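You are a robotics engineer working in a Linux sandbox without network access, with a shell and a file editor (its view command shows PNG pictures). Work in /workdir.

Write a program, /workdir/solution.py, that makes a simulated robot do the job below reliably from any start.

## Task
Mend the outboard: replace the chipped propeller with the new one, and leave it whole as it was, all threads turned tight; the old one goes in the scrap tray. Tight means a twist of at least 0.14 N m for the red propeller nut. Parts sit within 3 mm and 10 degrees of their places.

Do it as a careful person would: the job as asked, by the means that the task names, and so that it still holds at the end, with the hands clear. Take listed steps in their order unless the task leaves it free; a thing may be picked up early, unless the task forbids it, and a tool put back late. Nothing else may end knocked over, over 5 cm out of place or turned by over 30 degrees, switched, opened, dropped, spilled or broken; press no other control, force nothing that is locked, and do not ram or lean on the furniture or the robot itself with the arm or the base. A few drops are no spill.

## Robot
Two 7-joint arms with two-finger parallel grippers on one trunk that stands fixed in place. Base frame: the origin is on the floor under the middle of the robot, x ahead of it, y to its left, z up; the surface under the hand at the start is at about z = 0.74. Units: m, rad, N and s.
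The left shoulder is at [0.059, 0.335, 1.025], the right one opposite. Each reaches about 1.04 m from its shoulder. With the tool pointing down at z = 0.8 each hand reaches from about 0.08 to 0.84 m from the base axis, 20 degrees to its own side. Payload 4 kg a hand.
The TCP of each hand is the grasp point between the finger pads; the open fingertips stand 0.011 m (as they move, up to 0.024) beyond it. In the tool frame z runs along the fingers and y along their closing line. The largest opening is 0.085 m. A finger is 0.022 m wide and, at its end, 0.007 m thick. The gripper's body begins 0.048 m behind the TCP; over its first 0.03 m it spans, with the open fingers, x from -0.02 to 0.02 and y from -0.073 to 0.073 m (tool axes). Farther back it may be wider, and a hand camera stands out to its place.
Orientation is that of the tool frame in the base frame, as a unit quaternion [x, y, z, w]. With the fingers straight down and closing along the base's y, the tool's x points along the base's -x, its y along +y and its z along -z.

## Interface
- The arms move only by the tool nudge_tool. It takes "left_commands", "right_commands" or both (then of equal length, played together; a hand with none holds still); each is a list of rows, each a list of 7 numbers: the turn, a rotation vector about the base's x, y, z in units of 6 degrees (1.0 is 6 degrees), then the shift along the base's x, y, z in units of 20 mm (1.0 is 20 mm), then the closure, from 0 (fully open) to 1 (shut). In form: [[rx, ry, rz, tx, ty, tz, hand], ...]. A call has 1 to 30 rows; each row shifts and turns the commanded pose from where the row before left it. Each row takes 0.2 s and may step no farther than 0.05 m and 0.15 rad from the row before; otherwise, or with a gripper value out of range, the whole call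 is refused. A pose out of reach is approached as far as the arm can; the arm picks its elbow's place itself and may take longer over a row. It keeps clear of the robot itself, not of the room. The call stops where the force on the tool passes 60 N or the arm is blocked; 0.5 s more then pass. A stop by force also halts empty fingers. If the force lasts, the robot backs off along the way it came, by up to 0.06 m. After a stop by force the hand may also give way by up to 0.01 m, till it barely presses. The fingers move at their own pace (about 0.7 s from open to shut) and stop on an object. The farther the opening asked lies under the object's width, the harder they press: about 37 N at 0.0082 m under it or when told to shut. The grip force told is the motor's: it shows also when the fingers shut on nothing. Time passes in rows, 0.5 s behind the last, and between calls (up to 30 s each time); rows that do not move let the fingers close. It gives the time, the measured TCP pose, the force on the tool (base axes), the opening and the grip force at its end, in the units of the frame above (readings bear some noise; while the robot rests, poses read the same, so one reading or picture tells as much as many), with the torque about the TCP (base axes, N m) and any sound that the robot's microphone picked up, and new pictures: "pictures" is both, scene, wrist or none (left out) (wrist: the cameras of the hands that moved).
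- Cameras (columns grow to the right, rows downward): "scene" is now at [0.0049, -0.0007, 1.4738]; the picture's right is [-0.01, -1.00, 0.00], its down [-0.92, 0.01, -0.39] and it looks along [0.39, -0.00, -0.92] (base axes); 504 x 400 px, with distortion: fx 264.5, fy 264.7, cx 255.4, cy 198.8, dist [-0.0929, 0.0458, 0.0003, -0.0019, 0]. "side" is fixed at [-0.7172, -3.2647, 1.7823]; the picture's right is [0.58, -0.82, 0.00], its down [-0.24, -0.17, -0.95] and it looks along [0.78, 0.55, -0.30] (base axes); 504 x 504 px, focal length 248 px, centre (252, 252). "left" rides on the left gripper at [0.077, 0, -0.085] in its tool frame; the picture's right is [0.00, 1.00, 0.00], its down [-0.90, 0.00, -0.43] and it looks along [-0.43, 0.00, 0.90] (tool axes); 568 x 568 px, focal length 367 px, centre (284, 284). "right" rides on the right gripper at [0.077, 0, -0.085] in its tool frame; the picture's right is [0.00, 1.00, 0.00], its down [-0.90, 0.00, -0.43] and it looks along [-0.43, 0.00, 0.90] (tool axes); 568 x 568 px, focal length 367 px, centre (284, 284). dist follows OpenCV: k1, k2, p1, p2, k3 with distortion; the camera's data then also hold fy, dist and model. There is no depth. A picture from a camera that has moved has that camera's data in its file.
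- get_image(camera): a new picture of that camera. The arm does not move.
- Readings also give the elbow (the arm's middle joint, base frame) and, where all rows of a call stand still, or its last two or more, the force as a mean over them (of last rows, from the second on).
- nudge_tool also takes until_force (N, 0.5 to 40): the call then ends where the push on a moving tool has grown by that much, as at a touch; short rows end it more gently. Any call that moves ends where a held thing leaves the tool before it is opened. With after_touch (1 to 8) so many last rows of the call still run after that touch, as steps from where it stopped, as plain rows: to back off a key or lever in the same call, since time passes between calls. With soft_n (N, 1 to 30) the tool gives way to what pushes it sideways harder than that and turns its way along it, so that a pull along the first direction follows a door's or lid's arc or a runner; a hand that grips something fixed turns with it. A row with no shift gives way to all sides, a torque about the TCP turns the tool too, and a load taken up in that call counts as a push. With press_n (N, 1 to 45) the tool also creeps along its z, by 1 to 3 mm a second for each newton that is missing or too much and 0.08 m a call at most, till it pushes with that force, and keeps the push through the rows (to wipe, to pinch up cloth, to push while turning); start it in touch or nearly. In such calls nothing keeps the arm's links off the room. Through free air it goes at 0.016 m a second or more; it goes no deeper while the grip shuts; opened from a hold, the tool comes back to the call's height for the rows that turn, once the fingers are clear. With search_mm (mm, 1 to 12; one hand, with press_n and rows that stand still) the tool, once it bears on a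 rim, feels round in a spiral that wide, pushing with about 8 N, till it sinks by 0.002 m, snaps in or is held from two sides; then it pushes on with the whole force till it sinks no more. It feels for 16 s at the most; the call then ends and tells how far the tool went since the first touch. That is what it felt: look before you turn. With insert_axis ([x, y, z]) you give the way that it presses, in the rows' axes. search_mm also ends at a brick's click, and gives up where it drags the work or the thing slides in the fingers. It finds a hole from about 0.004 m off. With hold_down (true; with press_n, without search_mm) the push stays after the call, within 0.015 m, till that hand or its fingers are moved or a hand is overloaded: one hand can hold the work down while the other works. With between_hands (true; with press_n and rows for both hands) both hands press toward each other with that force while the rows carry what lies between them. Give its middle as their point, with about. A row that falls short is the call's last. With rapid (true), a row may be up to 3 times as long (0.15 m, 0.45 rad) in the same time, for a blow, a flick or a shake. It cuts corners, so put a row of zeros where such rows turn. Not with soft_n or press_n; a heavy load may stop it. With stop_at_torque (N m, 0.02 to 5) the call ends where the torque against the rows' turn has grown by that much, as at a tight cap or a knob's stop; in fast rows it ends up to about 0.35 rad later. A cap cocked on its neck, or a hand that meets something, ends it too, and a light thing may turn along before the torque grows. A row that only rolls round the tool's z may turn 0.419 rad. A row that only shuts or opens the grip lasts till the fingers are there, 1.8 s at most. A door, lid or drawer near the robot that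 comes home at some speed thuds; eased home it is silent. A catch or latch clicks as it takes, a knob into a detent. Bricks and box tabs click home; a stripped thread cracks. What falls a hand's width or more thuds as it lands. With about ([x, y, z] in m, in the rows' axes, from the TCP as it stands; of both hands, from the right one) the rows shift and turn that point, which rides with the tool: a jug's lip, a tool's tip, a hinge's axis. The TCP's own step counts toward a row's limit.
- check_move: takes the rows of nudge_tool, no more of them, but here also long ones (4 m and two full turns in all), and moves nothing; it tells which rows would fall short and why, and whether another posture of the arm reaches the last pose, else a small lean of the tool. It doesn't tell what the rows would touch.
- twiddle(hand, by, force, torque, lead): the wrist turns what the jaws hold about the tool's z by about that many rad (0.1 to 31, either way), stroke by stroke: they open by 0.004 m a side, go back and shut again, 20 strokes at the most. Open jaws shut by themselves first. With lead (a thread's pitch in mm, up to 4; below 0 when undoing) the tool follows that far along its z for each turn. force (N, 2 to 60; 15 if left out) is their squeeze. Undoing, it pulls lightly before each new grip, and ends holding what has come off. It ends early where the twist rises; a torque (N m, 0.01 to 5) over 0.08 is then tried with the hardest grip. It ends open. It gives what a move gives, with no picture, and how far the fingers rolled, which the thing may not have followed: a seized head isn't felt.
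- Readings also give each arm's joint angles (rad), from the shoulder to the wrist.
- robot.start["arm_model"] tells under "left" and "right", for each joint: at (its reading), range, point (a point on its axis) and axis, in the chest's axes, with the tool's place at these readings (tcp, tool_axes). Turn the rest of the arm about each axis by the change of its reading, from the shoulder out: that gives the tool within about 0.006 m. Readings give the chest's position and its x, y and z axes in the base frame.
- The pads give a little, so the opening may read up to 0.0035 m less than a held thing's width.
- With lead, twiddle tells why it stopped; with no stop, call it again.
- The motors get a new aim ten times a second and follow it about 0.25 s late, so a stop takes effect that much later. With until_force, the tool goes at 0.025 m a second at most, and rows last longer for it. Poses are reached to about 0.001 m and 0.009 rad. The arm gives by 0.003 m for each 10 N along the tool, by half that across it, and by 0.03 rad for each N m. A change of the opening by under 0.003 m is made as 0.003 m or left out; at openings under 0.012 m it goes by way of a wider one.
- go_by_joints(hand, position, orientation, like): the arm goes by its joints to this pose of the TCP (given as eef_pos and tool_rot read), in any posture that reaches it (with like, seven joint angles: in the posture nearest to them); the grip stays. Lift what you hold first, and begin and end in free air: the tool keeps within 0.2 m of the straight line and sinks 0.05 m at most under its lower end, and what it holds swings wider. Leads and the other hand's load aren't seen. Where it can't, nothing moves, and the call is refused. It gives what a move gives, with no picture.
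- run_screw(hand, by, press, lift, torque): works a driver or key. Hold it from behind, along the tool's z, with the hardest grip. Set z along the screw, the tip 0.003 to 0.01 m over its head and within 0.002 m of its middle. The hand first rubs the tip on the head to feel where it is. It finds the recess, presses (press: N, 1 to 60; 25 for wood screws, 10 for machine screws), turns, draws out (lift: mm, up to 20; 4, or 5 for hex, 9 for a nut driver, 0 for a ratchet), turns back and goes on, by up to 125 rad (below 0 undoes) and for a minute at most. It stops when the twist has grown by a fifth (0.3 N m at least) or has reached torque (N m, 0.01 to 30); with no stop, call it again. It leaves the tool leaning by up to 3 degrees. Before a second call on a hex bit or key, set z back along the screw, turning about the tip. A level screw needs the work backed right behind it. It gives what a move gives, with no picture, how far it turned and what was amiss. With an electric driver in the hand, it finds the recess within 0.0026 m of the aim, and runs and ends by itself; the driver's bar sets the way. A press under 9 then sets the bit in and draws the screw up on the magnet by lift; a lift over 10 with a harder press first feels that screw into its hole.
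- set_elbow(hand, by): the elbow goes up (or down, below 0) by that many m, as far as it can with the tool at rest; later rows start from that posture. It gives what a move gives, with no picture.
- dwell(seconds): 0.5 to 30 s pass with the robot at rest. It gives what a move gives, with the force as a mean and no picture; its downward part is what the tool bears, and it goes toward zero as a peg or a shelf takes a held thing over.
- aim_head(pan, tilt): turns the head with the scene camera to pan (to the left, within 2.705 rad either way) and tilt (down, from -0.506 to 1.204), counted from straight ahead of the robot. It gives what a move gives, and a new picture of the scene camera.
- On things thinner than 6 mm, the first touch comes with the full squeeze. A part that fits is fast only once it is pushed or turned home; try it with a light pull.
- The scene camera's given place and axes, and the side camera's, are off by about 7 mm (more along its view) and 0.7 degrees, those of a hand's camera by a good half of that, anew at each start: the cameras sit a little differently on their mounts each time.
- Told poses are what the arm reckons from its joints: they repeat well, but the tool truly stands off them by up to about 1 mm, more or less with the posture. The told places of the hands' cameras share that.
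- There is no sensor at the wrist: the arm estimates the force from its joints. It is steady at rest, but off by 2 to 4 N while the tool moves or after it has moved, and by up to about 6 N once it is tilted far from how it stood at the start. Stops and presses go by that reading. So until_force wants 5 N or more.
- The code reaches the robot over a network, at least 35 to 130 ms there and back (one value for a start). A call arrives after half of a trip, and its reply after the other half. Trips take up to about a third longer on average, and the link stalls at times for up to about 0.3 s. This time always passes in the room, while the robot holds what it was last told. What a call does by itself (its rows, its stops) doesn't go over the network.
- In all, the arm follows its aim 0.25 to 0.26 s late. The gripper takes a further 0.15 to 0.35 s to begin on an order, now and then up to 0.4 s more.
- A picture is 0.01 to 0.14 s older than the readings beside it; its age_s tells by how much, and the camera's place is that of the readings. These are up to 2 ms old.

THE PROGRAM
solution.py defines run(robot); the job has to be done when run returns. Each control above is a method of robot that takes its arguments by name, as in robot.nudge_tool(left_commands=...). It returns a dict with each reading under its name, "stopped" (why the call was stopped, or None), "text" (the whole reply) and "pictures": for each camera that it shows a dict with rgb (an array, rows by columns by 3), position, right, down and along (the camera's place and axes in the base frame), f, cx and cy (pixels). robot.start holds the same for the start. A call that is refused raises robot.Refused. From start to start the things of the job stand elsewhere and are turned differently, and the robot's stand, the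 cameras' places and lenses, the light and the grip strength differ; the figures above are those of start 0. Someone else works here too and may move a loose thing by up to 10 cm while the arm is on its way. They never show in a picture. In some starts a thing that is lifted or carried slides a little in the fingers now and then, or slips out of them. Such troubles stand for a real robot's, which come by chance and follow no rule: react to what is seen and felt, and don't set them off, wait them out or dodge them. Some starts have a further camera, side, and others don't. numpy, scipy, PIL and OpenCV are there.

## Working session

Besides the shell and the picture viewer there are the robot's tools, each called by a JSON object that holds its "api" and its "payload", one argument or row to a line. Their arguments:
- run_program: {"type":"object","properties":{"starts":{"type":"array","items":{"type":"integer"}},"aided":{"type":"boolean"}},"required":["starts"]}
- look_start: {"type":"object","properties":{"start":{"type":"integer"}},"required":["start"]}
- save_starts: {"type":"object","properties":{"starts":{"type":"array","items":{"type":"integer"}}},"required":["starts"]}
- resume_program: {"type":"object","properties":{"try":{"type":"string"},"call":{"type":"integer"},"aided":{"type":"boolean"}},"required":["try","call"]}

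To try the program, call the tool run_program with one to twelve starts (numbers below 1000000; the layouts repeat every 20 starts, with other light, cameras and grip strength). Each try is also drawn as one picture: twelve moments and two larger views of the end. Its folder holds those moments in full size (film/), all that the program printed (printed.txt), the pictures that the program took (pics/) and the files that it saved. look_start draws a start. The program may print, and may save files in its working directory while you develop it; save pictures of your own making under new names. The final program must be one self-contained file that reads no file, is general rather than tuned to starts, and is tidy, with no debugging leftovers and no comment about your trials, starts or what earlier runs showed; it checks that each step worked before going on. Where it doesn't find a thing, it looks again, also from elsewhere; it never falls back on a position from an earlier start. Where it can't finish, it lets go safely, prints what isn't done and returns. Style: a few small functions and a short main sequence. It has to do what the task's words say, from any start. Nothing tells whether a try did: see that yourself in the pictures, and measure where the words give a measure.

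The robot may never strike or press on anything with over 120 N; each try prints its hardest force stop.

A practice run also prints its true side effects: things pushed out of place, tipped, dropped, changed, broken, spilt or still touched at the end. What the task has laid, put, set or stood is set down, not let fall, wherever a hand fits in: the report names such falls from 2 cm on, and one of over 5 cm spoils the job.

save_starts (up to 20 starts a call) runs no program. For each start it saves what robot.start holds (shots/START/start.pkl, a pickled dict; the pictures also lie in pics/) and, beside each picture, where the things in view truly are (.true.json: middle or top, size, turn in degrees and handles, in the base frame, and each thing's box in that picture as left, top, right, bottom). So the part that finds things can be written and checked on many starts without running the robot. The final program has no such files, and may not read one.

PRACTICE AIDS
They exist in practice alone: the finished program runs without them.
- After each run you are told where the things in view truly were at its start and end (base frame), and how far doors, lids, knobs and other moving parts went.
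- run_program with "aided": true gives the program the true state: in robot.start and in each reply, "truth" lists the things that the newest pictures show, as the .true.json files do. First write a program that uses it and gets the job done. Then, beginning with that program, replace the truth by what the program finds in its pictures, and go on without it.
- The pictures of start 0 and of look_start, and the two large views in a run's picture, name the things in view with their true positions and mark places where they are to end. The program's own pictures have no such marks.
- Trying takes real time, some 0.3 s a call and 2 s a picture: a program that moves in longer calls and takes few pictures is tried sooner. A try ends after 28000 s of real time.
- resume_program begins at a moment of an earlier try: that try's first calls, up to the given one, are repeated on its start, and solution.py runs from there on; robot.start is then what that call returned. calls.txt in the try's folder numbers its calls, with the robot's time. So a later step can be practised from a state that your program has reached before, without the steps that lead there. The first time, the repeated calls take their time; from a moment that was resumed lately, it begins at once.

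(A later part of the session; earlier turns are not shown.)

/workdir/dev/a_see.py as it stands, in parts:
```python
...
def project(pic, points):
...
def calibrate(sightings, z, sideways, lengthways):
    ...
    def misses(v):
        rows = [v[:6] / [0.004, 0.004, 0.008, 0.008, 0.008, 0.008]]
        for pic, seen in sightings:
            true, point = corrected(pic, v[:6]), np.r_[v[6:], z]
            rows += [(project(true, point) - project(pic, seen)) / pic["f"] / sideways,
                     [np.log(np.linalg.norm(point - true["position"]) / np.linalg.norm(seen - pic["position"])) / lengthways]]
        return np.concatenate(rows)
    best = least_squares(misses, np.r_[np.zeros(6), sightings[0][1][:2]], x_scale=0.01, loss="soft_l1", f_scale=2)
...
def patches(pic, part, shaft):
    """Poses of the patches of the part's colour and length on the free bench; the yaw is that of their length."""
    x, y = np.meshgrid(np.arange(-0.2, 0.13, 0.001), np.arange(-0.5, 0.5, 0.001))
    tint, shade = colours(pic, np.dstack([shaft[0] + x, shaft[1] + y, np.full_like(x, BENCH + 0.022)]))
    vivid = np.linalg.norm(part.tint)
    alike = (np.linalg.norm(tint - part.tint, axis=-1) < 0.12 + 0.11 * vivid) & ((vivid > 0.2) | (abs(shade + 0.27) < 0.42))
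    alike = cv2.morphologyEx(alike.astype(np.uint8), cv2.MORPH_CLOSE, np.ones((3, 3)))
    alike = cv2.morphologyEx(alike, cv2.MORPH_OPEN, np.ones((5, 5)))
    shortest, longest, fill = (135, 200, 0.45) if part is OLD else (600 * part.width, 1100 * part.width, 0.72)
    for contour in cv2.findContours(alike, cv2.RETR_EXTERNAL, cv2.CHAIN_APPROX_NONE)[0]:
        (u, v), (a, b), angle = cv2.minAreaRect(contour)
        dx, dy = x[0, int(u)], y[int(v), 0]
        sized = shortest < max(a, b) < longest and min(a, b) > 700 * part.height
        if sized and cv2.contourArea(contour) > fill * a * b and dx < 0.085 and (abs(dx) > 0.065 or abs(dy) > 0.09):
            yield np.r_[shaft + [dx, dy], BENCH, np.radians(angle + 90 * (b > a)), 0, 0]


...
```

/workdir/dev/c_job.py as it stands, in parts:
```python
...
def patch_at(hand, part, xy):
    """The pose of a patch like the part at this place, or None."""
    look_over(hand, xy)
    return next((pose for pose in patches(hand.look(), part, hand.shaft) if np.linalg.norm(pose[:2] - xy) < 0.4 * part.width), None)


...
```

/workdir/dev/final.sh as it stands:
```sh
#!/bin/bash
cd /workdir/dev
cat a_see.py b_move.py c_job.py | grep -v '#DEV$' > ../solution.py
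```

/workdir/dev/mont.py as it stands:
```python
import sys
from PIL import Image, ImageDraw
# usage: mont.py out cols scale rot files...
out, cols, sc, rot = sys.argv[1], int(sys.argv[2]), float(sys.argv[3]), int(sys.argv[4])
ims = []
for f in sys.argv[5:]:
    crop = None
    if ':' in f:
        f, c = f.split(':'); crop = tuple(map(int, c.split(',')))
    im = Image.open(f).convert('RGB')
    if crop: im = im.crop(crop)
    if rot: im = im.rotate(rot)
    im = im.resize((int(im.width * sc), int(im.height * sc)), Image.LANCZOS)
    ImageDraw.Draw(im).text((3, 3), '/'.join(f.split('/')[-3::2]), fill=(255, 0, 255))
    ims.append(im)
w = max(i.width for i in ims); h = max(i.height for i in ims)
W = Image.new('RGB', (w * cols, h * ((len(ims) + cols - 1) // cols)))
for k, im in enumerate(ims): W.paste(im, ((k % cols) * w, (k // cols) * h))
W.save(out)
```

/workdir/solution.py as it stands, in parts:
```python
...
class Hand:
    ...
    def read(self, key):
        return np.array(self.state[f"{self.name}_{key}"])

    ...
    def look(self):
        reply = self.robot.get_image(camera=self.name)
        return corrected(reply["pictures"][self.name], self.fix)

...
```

```bash
cd /workdir/dev; python3 - <<'E'
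def rep(f,*pairs):
    s=open(f).read()
    for a,b in pairs:
        assert s.count(a)==1,(f,a)
        s=s.replace(a,b)
    open(f,'w').write(s)
rep('a_see.py',
 ("""            rows += [(project(true, point) - project(pic, seen)) / pic["f"] / sideways,
                     [np.log(np.linalg.norm(point - true["position"]) / np.linalg.norm(seen - pic["position"])) / lengthways]]
""","""            ratio = np.linalg.norm(point - true["position"]) / np.linalg.norm(seen - pic["position"])
            rows += [(project(true, point) - project(pic, seen)) / pic["f"] / sideways, [np.log(ratio) / lengthways]]
"""),
 ("""    alike = (np.linalg.norm(tint - part.tint, axis=-1) < 0.12 + 0.11 * vivid) & ((vivid > 0.2) | (abs(shade + 0.27) < 0.42))
""","""    alike = np.linalg.norm(tint - part.tint, axis=-1) < 0.12 + 0.11 * vivid
    alike &= (vivid > 0.2) | (abs(shade + 0.27) < 0.42)
"""))
rep('c_job.py',
 ("""    return next((pose for pose in patches(hand.look(), part, hand.shaft) if np.linalg.norm(pose[:2] - xy) < 0.4 * part.width), None)
""","""    poses = patches(hand.look(), part, hand.shaft)
    return next((pose for pose in poses if np.linalg.norm(pose[:2] - xy) < 0.4 * part.width), None)
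"""))
E
./final.sh; cd ..; python3 -c "import solution"; sed -n '1,50p;270,290p;425,500p' solution.py; cat -s solution.py | wc -l; grep -n -E " +$" solution.py | head
```

```text
"""Replace the outboard's chipped propeller.

The right hand strips the shaft, parks the small parts on the bench and scraps the old
propeller; the left hand fits the new one; the right hand builds the stack up again.
A pose is [x, y, z, yaw, pitch, roll] of the middle of a part's underside.
"""
from collections import namedtuple
from contextlib import suppress
from types import SimpleNamespace

import cv2
import numpy as np
from scipy.optimize import least_squares
from scipy.sparse import csr_array
from scipy.sparse.csgraph import dijkstra
from scipy.spatial import cKDTree
from scipy.spatial.transform import Rotation as Rot

BENCH = 0.74
TRAY_FLOOR = BENCH + 0.003
SHAFT_TIP = BENCH + 0.154
CARRY = SHAFT_TIP + 0.015       # height of a carried part's underside
CORD_END = 1.41                 # a pull cord hangs down to here, beside the left arm
PITCH_MM = 1.5
LEAN = 0.7                      # a hand that leans so lets the shoulder pull a tight propeller off
TIGHT = 0.25                    # N m on the nut
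GOOD = 0.42                     # a match from here on is the thing itself
SWIVELS = (0, 0, -0.8, 0.8, 0, -1.5, 1.5, 0)    # the hand's extra yaw, try after try
ELBOW_OUT = (-0.9, 0.4, -0.9, 1.5, 0.3, 1.5, 2.3)   # the right arm's joints, clear of their limits
ELBOW_LOW = (-0.93, 0.9, -1.71, 1.72)               # the left arm's first joints, under the cord
QUARTER = np.pi / 2
UP = np.array([0.0, 0.0, 1.0])


class Trouble(Exception):
    """A step did not work."""


# ---------------------------------------------------------------- the parts

ALL, NEAR, SIDES = (-2, 2), (0.3, 2), (-0.7, 0.2)


def loop(points, shown=ALL):
    """An edge as rows of point, tangent, and the range of cosines toward the camera in which it shows."""
    tangents = np.roll(points, -1, 0) - np.roll(points, 1, 0)
    tangents /= np.linalg.norm(tangents, axis=1)[:, None]
    return np.c_[points, tangents, np.tile(shown, (len(points), 1))]


    if not groups:
        raise Trouble("the red nut is nowhere to be seen")
    nearest = min(groups, key=lambda group: np.mean([spot[0] for _, spot in group]) - 0.01 * len(group))
    fix, nut = calibrate(nearest, z, 0.0012, np.inf)
    lines = [cord_line(corrected(pic, fix)) for pic in views((1.5, 0.0), (1.1, 0.0), (0.7, 0.0), (0.3, 0.0))]
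    lines = np.array([line for line in lines if line is not None])
    cord = np.linalg.lstsq(lines[:, :2], lines[:, 2], rcond=None)[0] if len(lines) > 1 else np.full(2, np.inf)
    robot.aim_head(pan=0.0, tilt=1.0)
    return fix, nut, cord


# ---------------------------------------------------------------- moving

def upright(yaw):
    """Fingers straight down; at yaw 0 they close along y."""
    return Rot.from_euler("z", yaw) * Rot.from_quat([0, 1, 0, 0])


def wrapped(angle, period):
    return (angle + period / 2) % period - period / 2

def crowding(start, cord, angles):
    """For each row of the left arm's first four angles: a point that stands for the posture,
    and a cost that soars near the cord and outside the free space over the bench."""
    elbow, wrist, _, _ = left_arm(start, np.c_[angles, np.zeros((len(angles), 3))])
    forearm = np.linspace(elbow, wrist, 9)
    gaps = np.hypot(np.linalg.norm(forearm[..., :2] - cord, axis=-1), np.clip(CORD_END - forearm[..., 2], 0, None))
    x, y, z = wrist.T
    margins = [x - 0.3, 0.66 - x, y - 0.02, 0.42 - y, z - np.interp(x, [0.45, 0.5], [1.29, 1.35]),
               elbow[:, 1] - 0.15, elbow[:, 2] + 0.1 - z]
    cost = 1 + np.exp((0.17 - gaps.min(0)) / 0.015) + np.exp(-np.min(margins, axis=0) / 0.007)
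    return np.c_[elbow, 0.5 * wrist, 0.1 * angles], cost


def duck(left, cord):
    """Lead the left arm under the cord's end to its working posture, along a map of postures."""
    start, rng = left.robot.start, np.random.default_rng(0)
    nodes = np.r_[[ELBOW_LOW], rng.uniform([-2.7, -1.1, -2.7, 0.5], [2.7, 1.1, 2.7, 2.1], (200000, 4))]
    nodes = nodes[crowding(start, cord, nodes)[1] < 300]
    points, costs = crowding(start, cord, nodes)
    a, b = cKDTree(points).query_pairs(0.06, output_type="ndarray").T
    links = np.linalg.norm(points[a] - points[b], axis=1) * (costs[a] + costs[b]) / 2
    to_go = dijkstra(csr_array((links, (a, b)), (len(nodes),) * 2), directed=False, indices=0)
    for _ in range(25):
        here = left.read("joint angles")[:4]
        near = np.flatnonzero(np.linalg.norm(nodes - here, axis=1) < 0.8)
        ways, costs = zip(*[crowding(start, cord, row) for row in np.linspace(here, nodes[near], 15)])
        effort = (np.linalg.norm(np.diff(ways, axis=0), axis=-1) * np.add(costs[1:], costs[:-1]) / 2).sum(0)
        best = near[np.argmin(0.9 * effort + to_go[near])]
        wrist = least_squares(lambda v: left_arm(start, np.r_[nodes[best], v, 1.4])[3][0, :, 2] + UP, [0, 1.5]).x
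        like = np.r_[nodes[best], wrist, 1.4]
        _, _, (tcp,), (axes,) = left_arm(start, like)
        left.go_by_joints(tcp, np.arctan2(-axes[1, 0], -axes[0, 0]), like)
        if best == 0:
            left.under_cord = True
            return
    raise Trouble("the left arm does not get past the cord")


# ---------------------------------------------------------------- looking

def sight_shaft(hand, guess):
    """Look at the nut from several sides, which tells the camera's error and where the shaft is."""
    sightings = []
    for back, z, turn in ((0.03, 0.98, 0), (0.03, 0.98, 1), (0, 0.92, 1), (0, 0.92, 0.5), (0, 0.92, 0),
                          (0.02, 0.96, 0.25), (0.02, 0.96, 0.75), (0, 0.93, 0.75), (0, 0.93, 0.25)):
        hand.go(np.array([guess[0] - back, guess[1], z]), hand.side * turn * QUARTER)
        pic = hand.look()
        pose, score = search(pic, NUT.rims, np.r_[guess, NUT.seat, 0, 0, 0], (0.02, 0.02, 0.02, 0))
        if score > GOOD:
            sightings.append((pic, pose[:3] + NUT.height / 2 * UP))
        if len(sightings) == 5:
            break
    if len(sightings) < 4:
        raise Trouble(f"the {hand.name} camera does not show the nut on the shaft")
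    hand.fix, hand.shaft = calibrate(sightings, NUT.seat + NUT.height / 2, 0.003, 0.01)


def sighted(hand, part, near, reach, snap=0.0045):
    """The part's pose in a new picture, or None. It gets the expected height if it is that near to it."""
    pic = hand.look()
    pose, score = search(pic, part.rims, near, reach)
    if score < part.good or not has_colour(pic, part, pose):
        return None
    if abs(pose[2] - near[2]) < snap:
        ray = pose[:3] + part.height / 2 * UP - pic["position"]
        pose[:3] = *(pose[:2] + ray[:2] * (near[2] - pose[2]) / ray[2]), near[2]
    return pose


def on_shaft(hand, part):
    """The part's pose if it is on the shaft."""
    for yaw in (0, hand.side * 0.8):
        hand.hover(hand.shaft, 0.94 if part.height < 0.03 else 0.96, yaw)
        pose = sighted(hand, part, np.r_[hand.shaft, part.seat, 0, 0, 0], (0, 0, SHAFT_TIP - part.seat + 0.002, 0))
        if pose is not None:
            return pose
750
```

```bash
cd /workdir; grep -h -o -i -E "(sound|heard)[^']*" runs/051*/log.txt runs/044*/log.txt | sed 's/[0-9.]\+/N/g' | sort | uniq -c | sort -rn | head; cp solution.py dev/final_1.py
```

```text
      3 heard: thud
```

{"api": "run_program", "payload": {
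  "starts": [200,201,202,203,204,205,206,207,208,209,210,211]
}}

```text
start 200: the program ran to its end; ended at 852 s after 237 calls; force stops 0; side effects: none; picture: runs/052_start200/film.png
truly, at the start (base frame, m): new propeller middle [0.459, 0.179, 0.757], turned 160.0 degrees; zinc anode middle [0.423, -0.055, 0.877], turned -90.0 degrees; red propeller nut middle [0.423, -0.055, 0.893], turned -90.0 degrees; chipped propeller middle [0.423, -0.055, 0.845], turned -90.0 degrees; scrap tray top [0.423, -0.317, 0.743], turned 90.0 degrees; scrap tray middle [0.423, -0.317, 0.755], turned -90.0 degrees; electric outboard leaflet middle [0.681, -0.001, 0.873], turned -87.0 degrees
truly, at the end (base frame, m): new propeller middle [0.423, -0.055, 0.845], turned -90.0 degrees; brass thrust washer middle [0.422, -0.055, 0.866], turned -90.0 degrees; zinc anode middle [0.422, -0.055, 0.877], turned -90.0 degrees; red propeller nut middle [0.423, -0.055, 0.893], turned -91.0 degrees; chipped propeller middle [0.423, -0.309, 0.761], turned -90.0 degrees; scrap tray top [0.423, -0.317, 0.743], turned 90.0 degrees; scrap tray middle [0.423, -0.317, 0.755], turned -90.0 degrees; remote receiver middle [0.563, -0.62, 0.752], turned 0.0 degrees; distributor cap middle [0.513, 0.57, 0.79], turned -90.0 degrees; decoy wing middle [0.316, -0.71, 0.759], turned 0.0 degrees; electric outboard leaflet middle [0.681, -0.001, 0.873], turned -87.0 degrees; battery hatch middle [0.563, -0.755, 0.752], turned -90.0 degrees
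The new propeller is on, the nut is tight, and the chipped one is in the scrap tray.

start 201: the program ran to its end; ended at 855 s after 241 calls; force stops 0; side effects: none; picture: runs/052_start201/film.png
truly, at the start (base frame, m): new propeller middle [0.37, 0.321, 0.757], turned -53.0 degrees; zinc anode middle [0.423, 0.095, 0.877], turned -90.0 degrees; red propeller nut middle [0.423, 0.095, 0.893], turned -90.0 degrees; chipped propeller middle [0.423, 0.095, 0.845], turned -90.0 degrees; scrap tray top [0.423, -0.167, 0.743], turned 90.0 degrees; scrap tray middle [0.423, -0.167, 0.755], turned -90.0 degrees; electric outboard leaflet middle [0.701, 0.107, 0.873], turned -86.0 degrees
truly, at the end (base frame, m): new propeller middle [0.423, 0.095, 0.845], turned -91.0 degrees; brass thrust washer middle [0.422, 0.095, 0.866], turned -91.0 degrees; zinc anode middle [0.423, 0.095, 0.877], turned -90.0 degrees; red propeller nut middle [0.423, 0.095, 0.893], turned -89.0 degrees; chipped propeller middle [0.421, -0.158, 0.761], turned -90.0 degrees; scrap tray top [0.423, -0.167, 0.743], turned 90.0 degrees; scrap tray middle [0.423, -0.167, 0.755], turned -90.0 degrees; remote receiver middle [0.563, -0.47, 0.752], turned 0.0 degrees; decoy wing middle [0.316, -0.56, 0.759], turned 0.0 degrees; battery hatch middle [0.563, -0.605, 0.752], turned -90.0 degrees
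The new propeller is on, the nut is tight, and the chipped one is in the scrap tray.

start 202: the program ran to its end; ended at 854 s after 234 calls; force stops 0; side effects: none; picture: runs/052_start202/film.png
truly, at the start (base frame, m): new propeller middle [0.438, 0.255, 0.757], turned 147.0 degrees; brass thrust washer middle [0.473, 0.045, 0.866], turned -90.0 degrees; zinc anode middle [0.473, 0.045, 0.877], turned -90.0 degrees; red propeller nut middle [0.473, 0.045, 0.893], turned -90.0 degrees; chipped propeller middle [0.473, 0.045, 0.845], turned -90.0 degrees; scrap tray top [0.473, -0.217, 0.743], turned 90.0 degrees; scrap tray middle [0.473, -0.217, 0.755], turned -90.0 degrees
truly, at the end (base frame, m): new propeller middle [0.473, 0.044, 0.845], turned 90.0 degrees; brass thrust washer middle [0.472, 0.045, 0.866], turned -90.0 degrees; zinc anode middle [0.473, 0.045, 0.877], turned -89.0 degrees; red propeller nut middle [0.473, 0.045, 0.893], turned -88.0 degrees; chipped propeller middle [0.473, -0.21, 0.761], turned -90.0 degrees; scrap tray top [0.473, -0.217, 0.743], turned 90.0 degrees; scrap tray middle [0.473, -0.217, 0.755], turned -90.0 degrees; remote receiver middle [0.613, -0.52, 0.752], turned 0.0 degrees; decoy wing middle [0.366, -0.61, 0.759], turned 0.0 degrees; electric outboard leaflet middle [0.693, 0.145, 0.873], turned -94.0 degrees
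The new propeller is on, the nut is tight, and the chipped one is in the scrap tray.

start 203: the program ran to its end; ended at 838 s after 231 calls; force stops 0; side effects: none; picture: runs/052_start203/film.png
truly, at the start (base frame, m): new propeller middle [0.564, 0.236, 0.757], turned -41.0 degrees; brass thrust washer middle [0.623, -0.005, 0.866], turned -90.0 degrees; zinc anode middle [0.623, -0.005, 0.877], turned -90.0 degrees; red propeller nut middle [0.623, -0.005, 0.893], turned -90.0 degrees; chipped propeller middle [0.623, -0.005, 0.845], turned -90.0 degrees; scrap tray top [0.623, -0.267, 0.743], turned 90.0 degrees
truly, at the end (base frame, m): new propeller middle [0.623, -0.005, 0.845], turned -90.0 degrees; brass thrust washer middle [0.623, -0.004, 0.866], turned -90.0 degrees; zinc anode middle [0.623, -0.005, 0.877], turned -90.0 degrees; red propeller nut middle [0.623, -0.005, 0.893], turned -89.0 degrees; chipped propeller middle [0.622, -0.259, 0.761], turned -91.0 degrees; scrap tray top [0.623, -0.267, 0.743], turned 90.0 degrees; scrap tray middle [0.623, -0.267, 0.755], turned -90.0 degrees; decoy wing middle [0.516, -0.66, 0.759], turned 0.0 degrees; distributor cap middle [0.713, 0.62, 0.79], turned -90.0 degrees
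The new propeller is on, the nut is tight, and the chipped one is in the scrap tray.

start 204: the program ran to its end; ended at 847 s after 233 calls; force stops 0; side effects: none; picture: runs/052_start204/film.png
truly, at the start (base frame, m): new propeller middle [0.571, 0.337, 0.757], turned 121.0 degrees; zinc anode middle [0.473, 0.095, 0.877], turned -90.0 degrees; red propeller nut middle [0.473, 0.095, 0.893], turned -90.0 degrees; chipped propeller middle [0.473, 0.095, 0.845], turned -90.0 degrees; scrap tray top [0.473, -0.167, 0.743], turned 90.0 degrees; scrap tray middle [0.473, -0.167, 0.755], turned -90.0 degrees; electric outboard leaflet middle [0.735, -0.019, 0.873], turned -99.0 degrees
truly, at the end (base frame, m): new propeller middle [0.473, 0.095, 0.845], turned 90.0 degrees; brass thrust washer middle [0.472, 0.095, 0.866], turned -90.0 degrees; zinc anode middle [0.473, 0.095, 0.877], turned -90.0 degrees; red propeller nut middle [0.473, 0.095, 0.893], turned -90.0 degrees; chipped propeller middle [0.469, -0.16, 0.761], turned -91.0 degrees; scrap tray top [0.473, -0.167, 0.743], turned 90.0 degrees; scrap tray middle [0.473, -0.167, 0.755], turned -90.0 degrees; distributor cap middle [0.563, 0.72, 0.79], turned -90.0 degrees; remote receiver middle [0.613, -0.47, 0.752], turned 0.0 degrees; decoy wing middle [0.366, -0.56, 0.759], turned 0.0 degrees; electric outboard leaflet middle [0.735, -0.019, 0.873], turned -99.0 degrees
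The new propeller is on, the nut is tight, and the chipped one is in the scrap tray.

start 205: the program ran to its end; ended at 752 s after 265 calls; force stops 0; side effects: none; picture: runs/052_start205/film.png
truly, at the start (base frame, m): new propeller middle [0.459, 0.261, 0.757], turned -121.0 degrees; brass thrust washer middle [0.423, -0.005, 0.866], turned -90.0 degrees; zinc anode middle [0.423, -0.005, 0.877], turned -90.0 degrees; red propeller nut middle [0.423, -0.005, 0.893], turned -90.0 degrees; chipped propeller middle [0.423, -0.005, 0.845], turned -90.0 degrees; scrap tray top [0.423, -0.267, 0.743], turned 90.0 degrees; scrap tray middle [0.423, -0.267, 0.755], turned -90.0 degrees; electric outboard leaflet middle [0.707, -0.093, 0.873], turned -87.0 degrees
truly, at the end (base frame, m): 
The nut: it does not stand where it was set down.
The nut: it stood on its edge.
The nut: it stood on its edge.
The nut: it stood on its edge.
The nut: it stood on its edge.
The nut: it stood on its edge.
The nut: it stood on its edge.
The nut: it stood on its edge.
Stopped: the nut did not get to its place. Not done: park the nut, park the anode, park the washer, scrap the chipped propeller, fit the new propeller, fit the washer, fit the anode, fit the nut

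start 206: the program ran to its end; ended at 889 s after 241 calls; force stops 0; side effects: none; picture: runs/052_start206/film.png
truly, at the start (base frame, m): new propeller middle [0.549, 0.299, 0.757], turned -121.0 degrees; zinc anode middle [0.423, -0.005, 0.877], turned -90.0 degrees; red propeller nut middle [0.423, -0.005, 0.893], turned -90.0 degrees; chipped propeller middle [0.423, -0.005, 0.845], turned -90.0 degrees; scrap tray top [0.423, -0.267, 0.743], turned 90.0 degrees; electric outboard leaflet middle [0.612, -0.083, 0.873], turned -90.0 degrees; scrap tray middle [0.423, -0.267, 0.755], turned -90.0 degrees
truly, at the end (base frame, m): new propeller middle [0.423, -0.005, 0.845], turned -89.0 degrees; brass thrust washer middle [0.422, -0.005, 0.866], turned -90.0 degrees; zinc anode middle [0.423, -0.004, 0.877], turned -89.0 degrees; red propeller nut middle [0.423, -0.005, 0.893], turned -32.0 degrees; chipped propeller middle [0.423, -0.259, 0.761], turned -89.0 degrees; scrap tray top [0.423, -0.267, 0.743], turned 90.0 degrees; scrap tray middle [0.423, -0.267, 0.755], turned -90.0 degrees; remote receiver middle [0.563, -0.57, 0.752], turned 0.0 degrees; distributor cap middle [0.513, 0.62, 0.79], turned -90.0 degrees; electric outboard leaflet middle [0.612, -0.083, 0.873], turned -90.0 degrees; decoy wing middle [0.316, -0.66, 0.759], turned 0.0 degrees; battery hatch middle [0.563, -0.705, 0.752], turned -90.0 degrees
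The anode: it is no longer there.
The new propeller is on, the nut is tight, and the chipped one is in the scrap tray.

start 207: the program ran to its end; ended at 877 s after 238 calls; force stops 0; side effects: none; picture: runs/052_start207/film.png
truly, at the start (base frame, m): new propeller middle [0.346, 0.253, 0.757], turned -49.0 degrees; brass thrust washer middle [0.423, -0.005, 0.866], turned -90.0 degrees; zinc anode middle [0.423, -0.005, 0.877], turned -90.0 degrees; red propeller nut middle [0.423, -0.005, 0.893], turned -90.0 degrees; chipped propeller middle [0.423, -0.005, 0.845], turned -90.0 degrees; scrap tray top [0.423, -0.267, 0.743], turned 90.0 degrees; scrap tray middle [0.423, -0.267, 0.755], turned -90.0 degrees; electric outboard leaflet middle [0.659, -0.049, 0.873], turned -88.0 degrees
truly, at the end (base frame, m): new propeller middle [0.423, -0.005, 0.845], turned -90.0 degrees; brass thrust washer middle [0.423, -0.005, 0.866], turned 1.0 degrees; zinc anode middle [0.423, -0.004, 0.877], turned -90.0 degrees; red propeller nut middle [0.423, -0.005, 0.893], turned -90.0 degrees; chipped propeller middle [0.419, -0.258, 0.761], turned -90.0 degrees; scrap tray top [0.423, -0.267, 0.743], turned 90.0 degrees; scrap tray middle [0.423, -0.267, 0.755], turned -90.0 degrees; remote receiver middle [0.563, -0.57, 0.752], turned 0.0 degrees; distributor cap middle [0.513, 0.62, 0.79], turned -90.0 degrees; decoy wing middle [0.316, -0.66, 0.759], turned 0.0 degrees; electric outboard leaflet middle [0.659, -0.049, 0.873], turned -88.0 degrees; battery hatch middle [0.563, -0.705, 0.752], turned -90.0 degrees
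The washer: it is no longer there.
The new propeller is on, the nut is tight, and the chipped one is in the scrap tray.

start 208: the program ran to its end; ended at 891 s after 258 calls; force stops 0; side effects: none; picture: runs/052_start208/film.png
truly, at the start (base frame, m): new propeller middle [0.471, 0.16, 0.757], turned -113.0 degrees; brass thrust washer middle [0.523, -0.055, 0.866], turned -90.0 degrees; zinc anode middle [0.523, -0.055, 0.877], turned -90.0 degrees; red propeller nut middle [0.523, -0.055, 0.893], turned -90.0 degrees; chipped propeller middle [0.523, -0.055, 0.845], turned -90.0 degrees; scrap tray top [0.523, -0.317, 0.743], turned 90.0 degrees; scrap tray middle [0.523, -0.317, 0.755], turned -90.0 degrees
truly, at the end (base frame, m): new propeller middle [0.523, -0.056, 0.845], turned -89.0 degrees; brass thrust washer middle [0.522, -0.055, 0.866], turned -90.0 degrees; zinc anode middle [0.523, -0.055, 0.877], turned -90.0 degrees; red propeller nut middle [0.523, -0.055, 0.893], turned -90.0 degrees; chipped propeller middle [0.515, -0.306, 0.761], turned -91.0 degrees; scrap tray top [0.523, -0.317, 0.743], turned 90.0 degrees; scrap tray middle [0.523, -0.317, 0.755], turned -90.0 degrees; decoy wing middle [0.416, -0.71, 0.759], turned 0.0 degrees; distributor cap middle [0.613, 0.57, 0.79], turned -90.0 degrees; remote receiver middle [0.663, -0.62, 0.752], turned 0.0 degrees
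The chipped propeller: it has slid in the fingers.
The new propeller is on, the nut is tight, and the chipped one is in the scrap tray.

start 209: the program ran to its end; ended at 842 s after 232 calls; force stops 0; side effects: none; picture: runs/052_start209/film.png
truly, at the start (base frame, m): new propeller middle [0.45, 0.252, 0.757], turned 34.0 degrees; brass thrust washer middle [0.473, 0.045, 0.866], turned -90.0 degrees; zinc anode middle [0.473, 0.045, 0.877], turned -90.0 degrees; red propeller nut middle [0.473, 0.045, 0.893], turned -90.0 degrees; chipped propeller middle [0.473, 0.045, 0.845], turned -90.0 degrees; scrap tray top [0.473, -0.217, 0.743], turned 90.0 degrees; scrap tray middle [0.473, -0.217, 0.755], turned -90.0 degrees; electric outboard leaflet middle [0.717, 0.132, 0.873], turned -102.0 degrees
truly, at the end (base frame, m): new propeller middle [0.473, 0.044, 0.845], turned 90.0 degrees; brass thrust washer middle [0.472, 0.045, 0.866], turned -90.0 degrees; zinc anode middle [0.473, 0.046, 0.877], turned -90.0 degrees; red propeller nut middle [0.473, 0.045, 0.893], turned -90.0 degrees; chipped propeller middle [0.48, -0.211, 0.761], turned -90.0 degrees; scrap tray top [0.473, -0.217, 0.743], turned 90.0 degrees; scrap tray middle [0.473, -0.217, 0.755], turned -90.0 degrees; distributor cap middle [0.563, 0.67, 0.79], turned -90.0 degrees; remote receiver middle [0.613, -0.52, 0.752], turned 0.0 degrees; decoy wing middle [0.366, -0.61, 0.759], turned 0.0 degrees; electric outboard leaflet middle [0.717, 0.132, 0.873], turned -102.0 degrees
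The new propeller is on, the nut is tight, and the chipped one is in the scrap tray.

start 210: the program ran to its end; ended at 849 s after 234 calls; force stops 0; side effects: none; picture: runs/052_start210/film.png
truly, at the start (base frame, m): new propeller middle [0.562, 0.213, 0.757], turned 18.0 degrees; brass thrust washer middle [0.473, -0.105, 0.866], turned -90.0 degrees; zinc anode middle [0.473, -0.105, 0.877], turned -90.0 degrees; red propeller nut middle [0.473, -0.105, 0.893], turned -90.0 degrees; chipped propeller middle [0.473, -0.105, 0.845], turned -90.0 degrees; scrap tray top [0.473, -0.367, 0.743], turned 90.0 degrees; scrap tray middle [0.473, -0.367, 0.755], turned -90.0 degrees
truly, at the end (base frame, m): new propeller middle [0.473, -0.105, 0.845], turned 90.0 degrees; brass thrust washer middle [0.472, -0.105, 0.866], turned -90.0 degrees; zinc anode middle [0.472, -0.105, 0.877], turned -90.0 degrees; red propeller nut middle [0.473, -0.105, 0.893], turned -89.0 degrees; chipped propeller middle [0.471, -0.357, 0.761], turned -89.0 degrees; scrap tray top [0.473, -0.367, 0.743], turned 90.0 degrees; scrap tray middle [0.473, -0.367, 0.755], turned -90.0 degrees; distributor cap middle [0.563, 0.52, 0.79], turned -90.0 degrees; remote receiver middle [0.613, -0.67, 0.752], turned 0.0 degrees; decoy wing middle [0.366, -0.76, 0.759], turned 0.0 degrees; electric outboard leaflet middle [0.726, -0.161, 0.873], turned -90.0 degrees
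The new propeller is on, the nut is tight, and the chipped one is in the scrap tray.

start 211: the program ran to its end; ended at 843 s after 233 calls; force stops 0; side effects: none; picture: runs/052_start211/film.png
truly, at the start (base frame, m): new propeller middle [0.413, 0.218, 0.757], turned -100.0 degrees; brass thrust washer middle [0.473, 0.045, 0.866], turned -90.0 degrees; zinc anode middle [0.473, 0.045, 0.877], turned -90.0 degrees; red propeller nut middle [0.473, 0.045, 0.893], turned -90.0 degrees; chipped propeller middle [0.473, 0.045, 0.845], turned -90.0 degrees; scrap tray top [0.473, -0.217, 0.743], turned 90.0 degrees; scrap tray middle [0.473, -0.217, 0.755], turned -90.0 degrees; electric outboard leaflet middle [0.745, 0.08, 0.873], turned -97.0 degrees
truly, at the end (base frame, m): new propeller middle [0.473, 0.044, 0.845], turned -90.0 degrees; brass thrust washer middle [0.472, 0.045, 0.866], turned -90.0 degrees; zinc anode middle [0.473, 0.045, 0.877], turned -90.0 degrees; red propeller nut middle [0.473, 0.045, 0.893], turned -90.0 degrees; chipped propeller middle [0.471, -0.21, 0.761], turned -90.0 degrees; scrap tray top [0.473, -0.217, 0.743], turned 90.0 degrees; scrap tray middle [0.473, -0.217, 0.755], turned -90.0 degrees; distributor cap middle [0.563, 0.67, 0.79], turned -90.0 degrees; remote receiver middle [0.613, -0.52, 0.752], turned 0.0 degrees; decoy wing middle [0.366, -0.61, 0.759], turned 0.0 degrees
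The new propeller is on, the nut is tight, and the chipped one is in the scrap tray.
```

View /workdir/runs/052_start205/film.png

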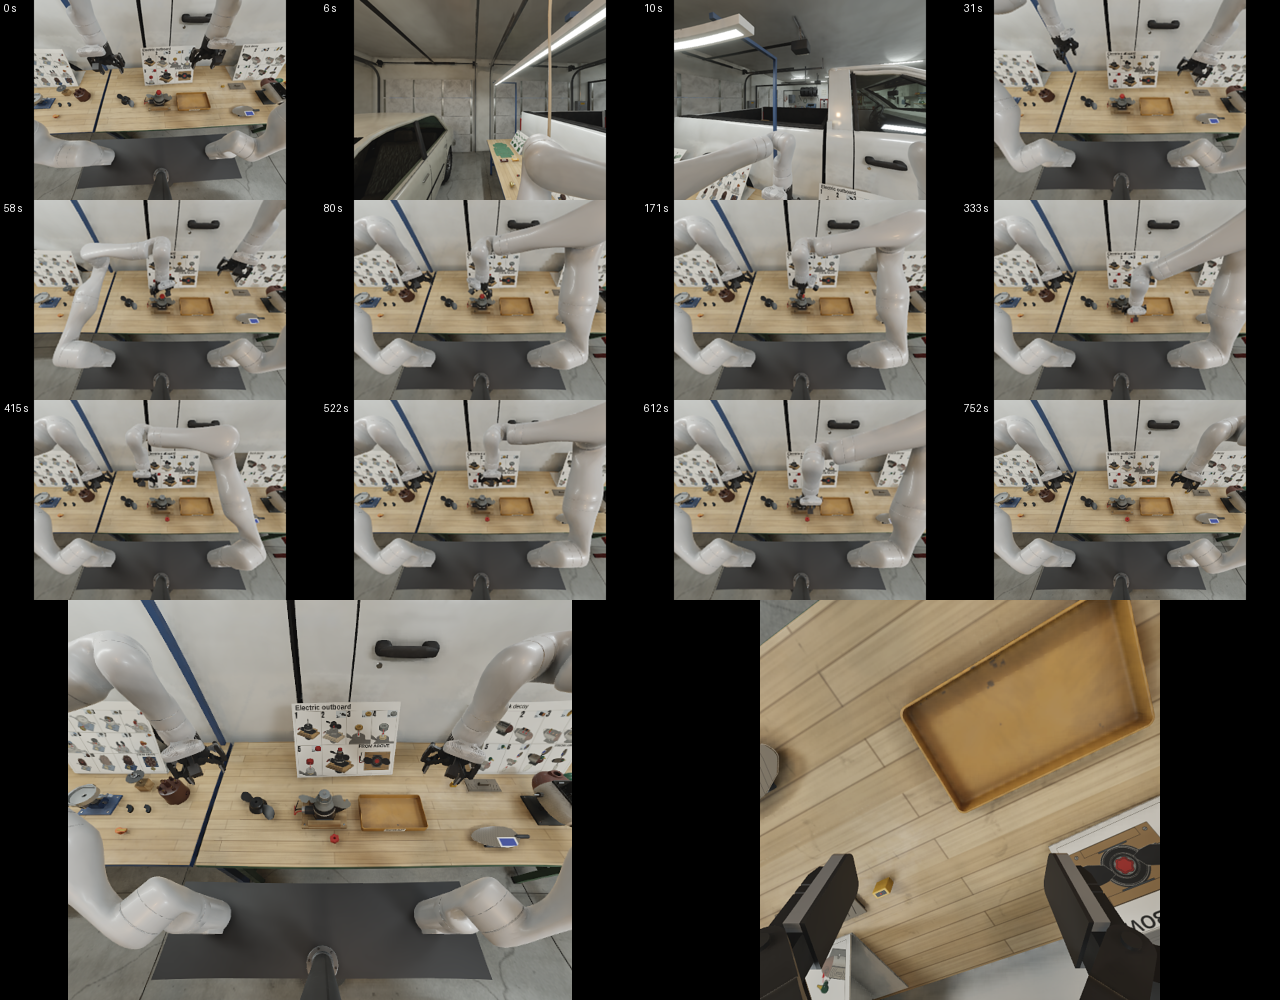

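```bash
cd /workdir; sed -n 50,90p runs/052_start205/calls.txt | xargs -d'\n' | fold -w 220; ls runs/052_start205/pics/*.png | head -40 | xargs -n1 basename | xargs
```

```text
50 86.8 s nudge_tool 51 86.8 s get_image 52 89.0 s nudge_tool 53 90.0 s nudge_tool 54 90.8 s nudge_tool 55 90.8 s get_image 56 92.6 s nudge_tool 57 96.1 s nudge_tool 58 97.8 s nudge_tool 59 171.3 s twiddle 60 172.3 s nud
ge_tool 61 244.4 s twiddle 62 245.3 s nudge_tool 63 315.5 s twiddle 64 316.5 s nudge_tool 65 317.5 s nudge_tool 66 320.6 s nudge_tool 67 322.4 s nudge_tool 68 328.5 s nudge_tool 69 329.7 s nudge_tool 70 331.9 s nudge_too
l 71 333.3 s nudge_tool 72 333.4 s get_image 73 334.9 s nudge_tool 74 336.8 s nudge_tool 75 337.8 s nudge_tool 76 337.9 s get_image 77 340.2 s nudge_tool 78 340.3 s get_image 79 343.8 s nudge_tool 80 343.8 s get_image 81
 348.0 s nudge_tool 82 348.0 s get_image 83 352.1 s nudge_tool 84 352.2 s get_image 85 357.2 s nudge_tool 86 357.2 s get_image 87 362.0 s nudge_tool 88 362.0 s get_image 89 368.0 s nudge_tool 90 368.0 s get_image
000_left.png 000_right.png 000_scene.png 000_side.png 001_scene.png 002_scene.png 003_scene.png 004_scene.png 005_scene.png 006_scene.png 007_scene.png 008_scene.png 026_left.png 033_left.png 036_left.png 039_left.png 043_left.png 048_right.png 051_right.png 053_right.png 056_right.png 058_right.png 062_right.png 066_right.png 089_right.png 093_right.png 095_right.png 097_right.png 099_right.png 102_right.png 104_right.png 106_right.png 108_right.png 111_right.png 113_right.png 115_right.png 123_right.png 125_right.png 127_right.png 129_right.png
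```

```bash
cd /workdir/runs/052_start205; python3 ../../dev/mont.py /tmp/a.png 3 0.75 0 pics/066_right.png pics/089_right.png pics/093_right.png pics/113_right.png pics/115_right.png $(ls pics/*_right.png | tail -2 | head -1); cat pics/089_right.json | head -c 600
```

```text
{"position": [0.2353, -0.0735, 0.9448], "right": [0.0001, 1.0, 0.0039], "down": [0.9038, -0.0018, 0.4279], "along": [0.4279, 0.0035, -0.9038], "f": 367.4, "cx": 284.0, "cy": 284.0, "age_s": 0.039}
```

View /tmp/a.png

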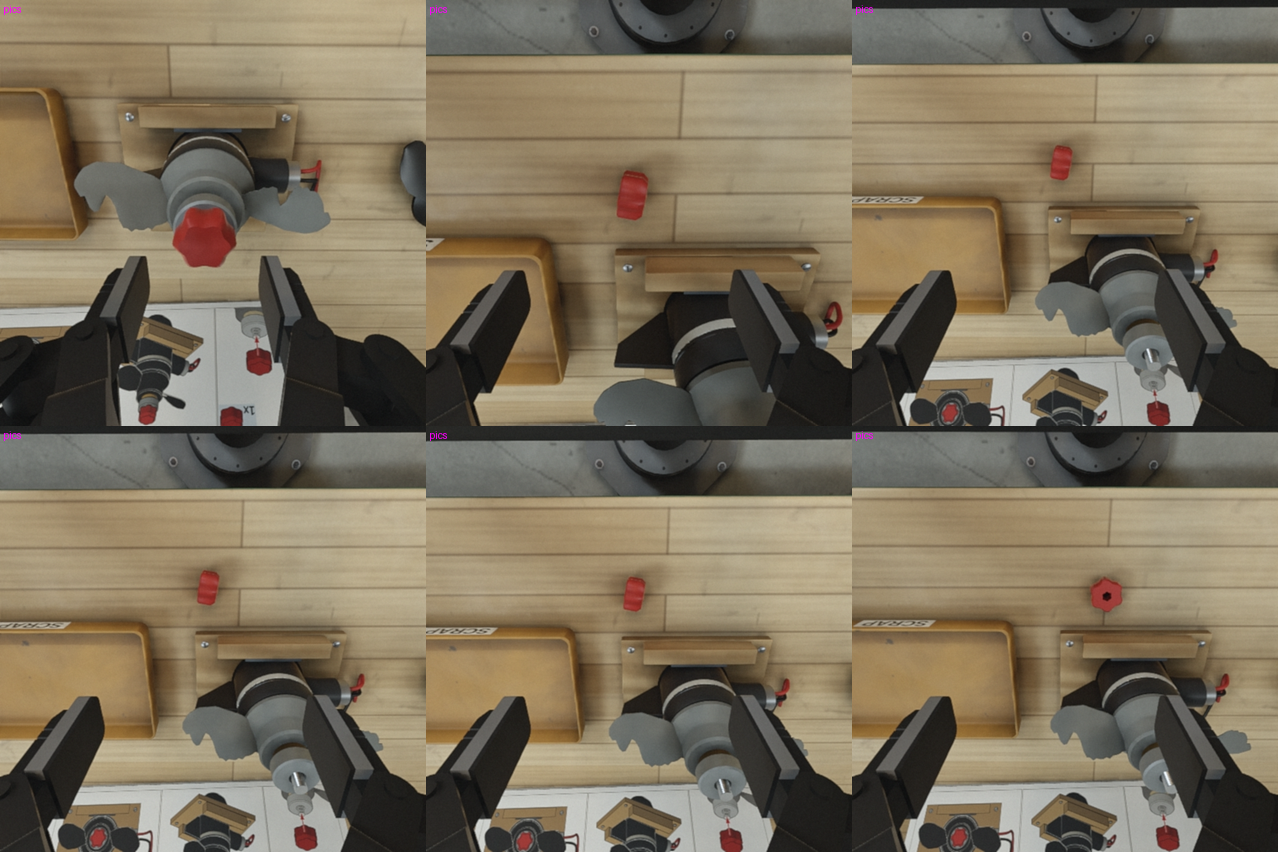

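```bash
cd /workdir; cat > solution.py <<'E'
def run(robot):
    s = robot.start
    print(s['text'][:200].replace('\n', ' | '))
    print({k: s[k] for k in ('right_eef_pos', 'right_wrist_force', 'right_grip_width', 'right_gripper_force', 'stopped')})
    r = robot.get_image(camera='right')
    print([(t['centre'], t['yaw'], t['tilt']) for t in r['truth'] if 'nut' in t['name']])
E
```

```text
(no output)
```

{"api": "resume_program", "payload": {
  "try": "052_start205",
  "call": 67,
  "aided": true
}}

```text
start 205: the program ran to its end; ended at 322 s after 1 calls; force stops 0; side effects: propeller nut is still touched; picture: runs/053_start205/film.png
truly, at the start (base frame, m): new propeller middle [0.459, 0.261, 0.757], turned -121.0 degrees; brass thrust washer middle [0.423, -0.005, 0.866], turned -90.0 degrees; zinc anode middle [0.423, -0.005, 0.877], turned -90.0 degrees; red propeller nut middle [0.423, -0.005, 0.893], turned -90.0 degrees; chipped propeller middle [0.423, -0.005, 0.845], turned -90.0 degrees; scrap tray top [0.423, -0.267, 0.743], turned 90.0 degrees; scrap tray middle [0.423, -0.267, 0.755], turned -90.0 degrees; electric outboard leaflet middle [0.707, -0.093, 0.873], turned -87.0 degrees
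truly, at the end (base frame, m): new propeller middle [0.459, 0.261, 0.757], turned -121.0 degrees; brass thrust washer middle [0.423, -0.005, 0.866], turned -90.0 degrees; zinc anode middle [0.423, -0.005, 0.877], turned -90.0 degrees; red propeller nut middle [0.309, -0.074, 0.837], turned -91.0 degrees; chipped propeller middle [0.423, -0.005, 0.845], turned -90.0 degrees; scrap tray top [0.423, -0.267, 0.743], turned 90.0 degrees; scrap tray middle [0.423, -0.267, 0.755], turned -90.0 degrees; distributor cap middle [0.513, 0.62, 0.79], turned -90.0 degrees; electric outboard leaflet middle [0.707, -0.093, 0.873], turned -87.0 degrees
clock: 322.4 | left_eef_pos: [0.4203, 0.3464, 0.9896] | left_tool_rot: [-0.248, 0.969, 0.0, -0.004] | left_wrist_force: [0.6, 1.6, 1.2] | left_wrist_torque: [-0.24, -0.07, -0.22] | left_grip_width: 0.0852 | left_
{'right_eef_pos': [0.3122, -0.0739, 0.8123], 'right_wrist_force': [0.7, -1.1, 0.0], 'right_grip_width': 0.0317, 'right_gripper_force': 21.2, 'stopped': None}
[([0.309, -0.074, 0.837], -91.0, 1)]
```

{"api": "resume_program", "payload": {
  "try": "052_start205",
  "call": 68,
  "aided": true
}}

```text
start 205: the program ran to its end; ended at 329 s after 1 calls; force stops 0; side effects: propeller nut is still touched; picture: runs/054_start205/film.png
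truly, at the start (base frame, m): new propeller middle [0.459, 0.261, 0.757], turned -121.0 degrees; brass thrust washer middle [0.423, -0.005, 0.866], turned -90.0 degrees; zinc anode middle [0.423, -0.005, 0.877], turned -90.0 degrees; red propeller nut middle [0.423, -0.005, 0.893], turned -90.0 degrees; chipped propeller middle [0.423, -0.005, 0.845], turned -90.0 degrees; scrap tray top [0.423, -0.267, 0.743], turned 90.0 degrees; scrap tray middle [0.423, -0.267, 0.755], turned -90.0 degrees; electric outboard leaflet middle [0.707, -0.093, 0.873], turned -87.0 degrees
truly, at the end (base frame, m): new propeller middle [0.459, 0.261, 0.757], turned -121.0 degrees; zinc anode middle [0.423, -0.005, 0.877], turned -90.0 degrees; red propeller nut middle [0.309, -0.074, 0.785], turned -91.0 degrees; chipped propeller middle [0.423, -0.005, 0.845], turned -90.0 degrees; scrap tray top [0.423, -0.267, 0.743], turned 90.0 degrees; scrap tray middle [0.423, -0.267, 0.755], turned -90.0 degrees; distributor cap middle [0.513, 0.62, 0.79], turned -90.0 degrees; electric outboard leaflet middle [0.707, -0.093, 0.873], turned -87.0 degrees
clock: 328.5 | left_eef_pos: [0.4203, 0.3464, 0.9896] | left_tool_rot: [-0.248, 0.969, 0.0, -0.004] | left_wrist_force: [0.5, 1.6, 1.2] | left_wrist_torque: [-0.26, -0.08, -0.22] | left_grip_width: 0.0852 | left_
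{'right_eef_pos': [0.3123, -0.074, 0.7605], 'right_wrist_force': [1.8, -0.7, 1.6], 'right_grip_width': 0.0317, 'right_gripper_force': 20.6, 'stopped': "stopped in row 28 (right hand): the force on the tool changed by as much as was asked; the commanded pose now lies on the row's line, as far along as the tool got"}
[([0.309, -0.074, 0.785], -91.0, 2)]
```

{"api": "resume_program", "payload": {
  "try": "052_start205",
  "call": 69,
  "aided": true
}}

```text
start 205: the program ran to its end; ended at 330 s after 1 calls; force stops 0; side effects: none; picture: runs/055_start205/film.png
truly, at the start (base frame, m): new propeller middle [0.459, 0.261, 0.757], turned -121.0 degrees; brass thrust washer middle [0.423, -0.005, 0.866], turned -90.0 degrees; zinc anode middle [0.423, -0.005, 0.877], turned -90.0 degrees; red propeller nut middle [0.423, -0.005, 0.893], turned -90.0 degrees; chipped propeller middle [0.423, -0.005, 0.845], turned -90.0 degrees; scrap tray top [0.423, -0.267, 0.743], turned 90.0 degrees; scrap tray middle [0.423, -0.267, 0.755], turned -90.0 degrees; electric outboard leaflet middle [0.707, -0.093, 0.873], turned -87.0 degrees
truly, at the end (base frame, m): new propeller middle [0.459, 0.261, 0.757], turned -121.0 degrees; zinc anode middle [0.423, -0.005, 0.877], turned -90.0 degrees; red propeller nut middle [0.307, -0.074, 0.756], turned -99.0 degrees; chipped propeller middle [0.423, -0.005, 0.845], turned -90.0 degrees; scrap tray top [0.423, -0.267, 0.743], turned 90.0 degrees; scrap tray middle [0.423, -0.267, 0.755], turned -90.0 degrees; distributor cap middle [0.513, 0.62, 0.79], turned -90.0 degrees; electric outboard leaflet middle [0.707, -0.093, 0.873], turned -87.0 degrees
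clock: 329.7 | left_eef_pos: [0.4203, 0.3464, 0.9896] | left_tool_rot: [-0.248, 0.969, 0.0, -0.004] | left_wrist_force: [0.5, 1.6, 1.2] | left_mean force: [0.53, 1.61, 1.23] | left_wrist_torque: [-0.26, -0.06, 
{'right_eef_pos': [0.3123, -0.0742, 0.7613], 'right_wrist_force': [0.8, -0.6, 2.5], 'right_grip_width': 0.0516, 'right_gripper_force': 0.0, 'stopped': None}
[([0.307, -0.074, 0.756], -99.0, 86)]
```

{"api": "resume_program", "payload": {
  "try": "052_start205",
  "call": 66,
  "aided": true
}}

```text
start 205: the program ran to its end; ended at 321 s after 1 calls; force stops 0; side effects: propeller nut is still touched; picture: runs/056_start205/film.png
truly, at the start (base frame, m): new propeller middle [0.459, 0.261, 0.757], turned -121.0 degrees; brass thrust washer middle [0.423, -0.005, 0.866], turned -90.0 degrees; zinc anode middle [0.423, -0.005, 0.877], turned -90.0 degrees; red propeller nut middle [0.423, -0.005, 0.893], turned -90.0 degrees; chipped propeller middle [0.423, -0.005, 0.845], turned -90.0 degrees; scrap tray top [0.423, -0.267, 0.743], turned 90.0 degrees; scrap tray middle [0.423, -0.267, 0.755], turned -90.0 degrees; electric outboard leaflet middle [0.707, -0.093, 0.873], turned -87.0 degrees
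truly, at the end (base frame, m): new propeller middle [0.459, 0.261, 0.757], turned -121.0 degrees; brass thrust washer middle [0.423, -0.005, 0.866], turned -90.0 degrees; zinc anode middle [0.423, -0.005, 0.877], turned -90.0 degrees; red propeller nut middle [0.309, -0.075, 0.961], turned -91.0 degrees; chipped propeller middle [0.423, -0.005, 0.845], turned -90.0 degrees; scrap tray top [0.423, -0.267, 0.743], turned 90.0 degrees; scrap tray middle [0.423, -0.267, 0.755], turned -90.0 degrees; distributor cap middle [0.513, 0.62, 0.79], turned -90.0 degrees; electric outboard leaflet middle [0.707, -0.093, 0.873], turned -87.0 degrees
clock: 320.6 | left_eef_pos: [0.4203, 0.3463, 0.9895] | left_tool_rot: [-0.248, 0.969, 0.0, -0.004] | left_wrist_force: [0.5, 1.5, 1.1] | left_wrist_torque: [-0.21, -0.07, -0.17] | left_grip_width: 0.0852 | left_
{'right_eef_pos': [0.3127, -0.0742, 0.9366], 'right_wrist_force': [0.7, -0.6, -1.2], 'right_grip_width': 0.0312, 'right_gripper_force': 22.0, 'stopped': None}
[([0.309, -0.075, 0.961], -91.0, 2)]
```

{"api": "resume_program", "payload": {
  "try": "052_start205",
  "call": 63,
  "aided": true
}}

```text
start 205: the program ran to its end; ended at 316 s after 1 calls; force stops 0; side effects: propeller nut is still touched; picture: runs/057_start205/film.png
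truly, at the start (base frame, m): new propeller middle [0.459, 0.261, 0.757], turned -121.0 degrees; brass thrust washer middle [0.423, -0.005, 0.866], turned -90.0 degrees; zinc anode middle [0.423, -0.005, 0.877], turned -90.0 degrees; red propeller nut middle [0.423, -0.005, 0.893], turned -90.0 degrees; chipped propeller middle [0.423, -0.005, 0.845], turned -90.0 degrees; scrap tray top [0.423, -0.267, 0.743], turned 90.0 degrees; scrap tray middle [0.423, -0.267, 0.755], turned -90.0 degrees; electric outboard leaflet middle [0.707, -0.093, 0.873], turned -87.0 degrees
truly, at the end (base frame, m): new propeller middle [0.459, 0.261, 0.757], turned -121.0 degrees; brass thrust washer middle [0.423, -0.005, 0.866], turned -90.0 degrees; zinc anode middle [0.423, -0.005, 0.877], turned -90.0 degrees; red propeller nut middle [0.423, -0.005, 0.907], turned -21.0 degrees; chipped propeller middle [0.423, -0.005, 0.845], turned -90.0 degrees; scrap tray top [0.423, -0.267, 0.743], turned 90.0 degrees; electric outboard leaflet middle [0.707, -0.093, 0.873], turned -87.0 degrees; scrap tray middle [0.423, -0.267, 0.755], turned -90.0 degrees; distributor cap middle [0.513, 0.62, 0.79], turned -90.0 degrees
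clock: 315.5 | left_eef_pos: [0.4203, 0.3464, 0.9896] | left_tool_rot: [-0.248, 0.969, 0.0, -0.004] | left_wrist_force: [0.8, 1.6, 0.7] | left_wrist_torque: [-0.2, -0.08, -0.16] | left_grip_width: 0.0852 | left_g
{'right_eef_pos': [0.4229, -0.0055, 0.924], 'right_wrist_force': [0.5, -0.5, 0.3], 'right_grip_width': 0.0317, 'right_gripper_force': 31.8, 'stopped': 'it has come off its thread and is still held'}
[([0.423, -0.005, 0.907], -21.0, 0)]
```

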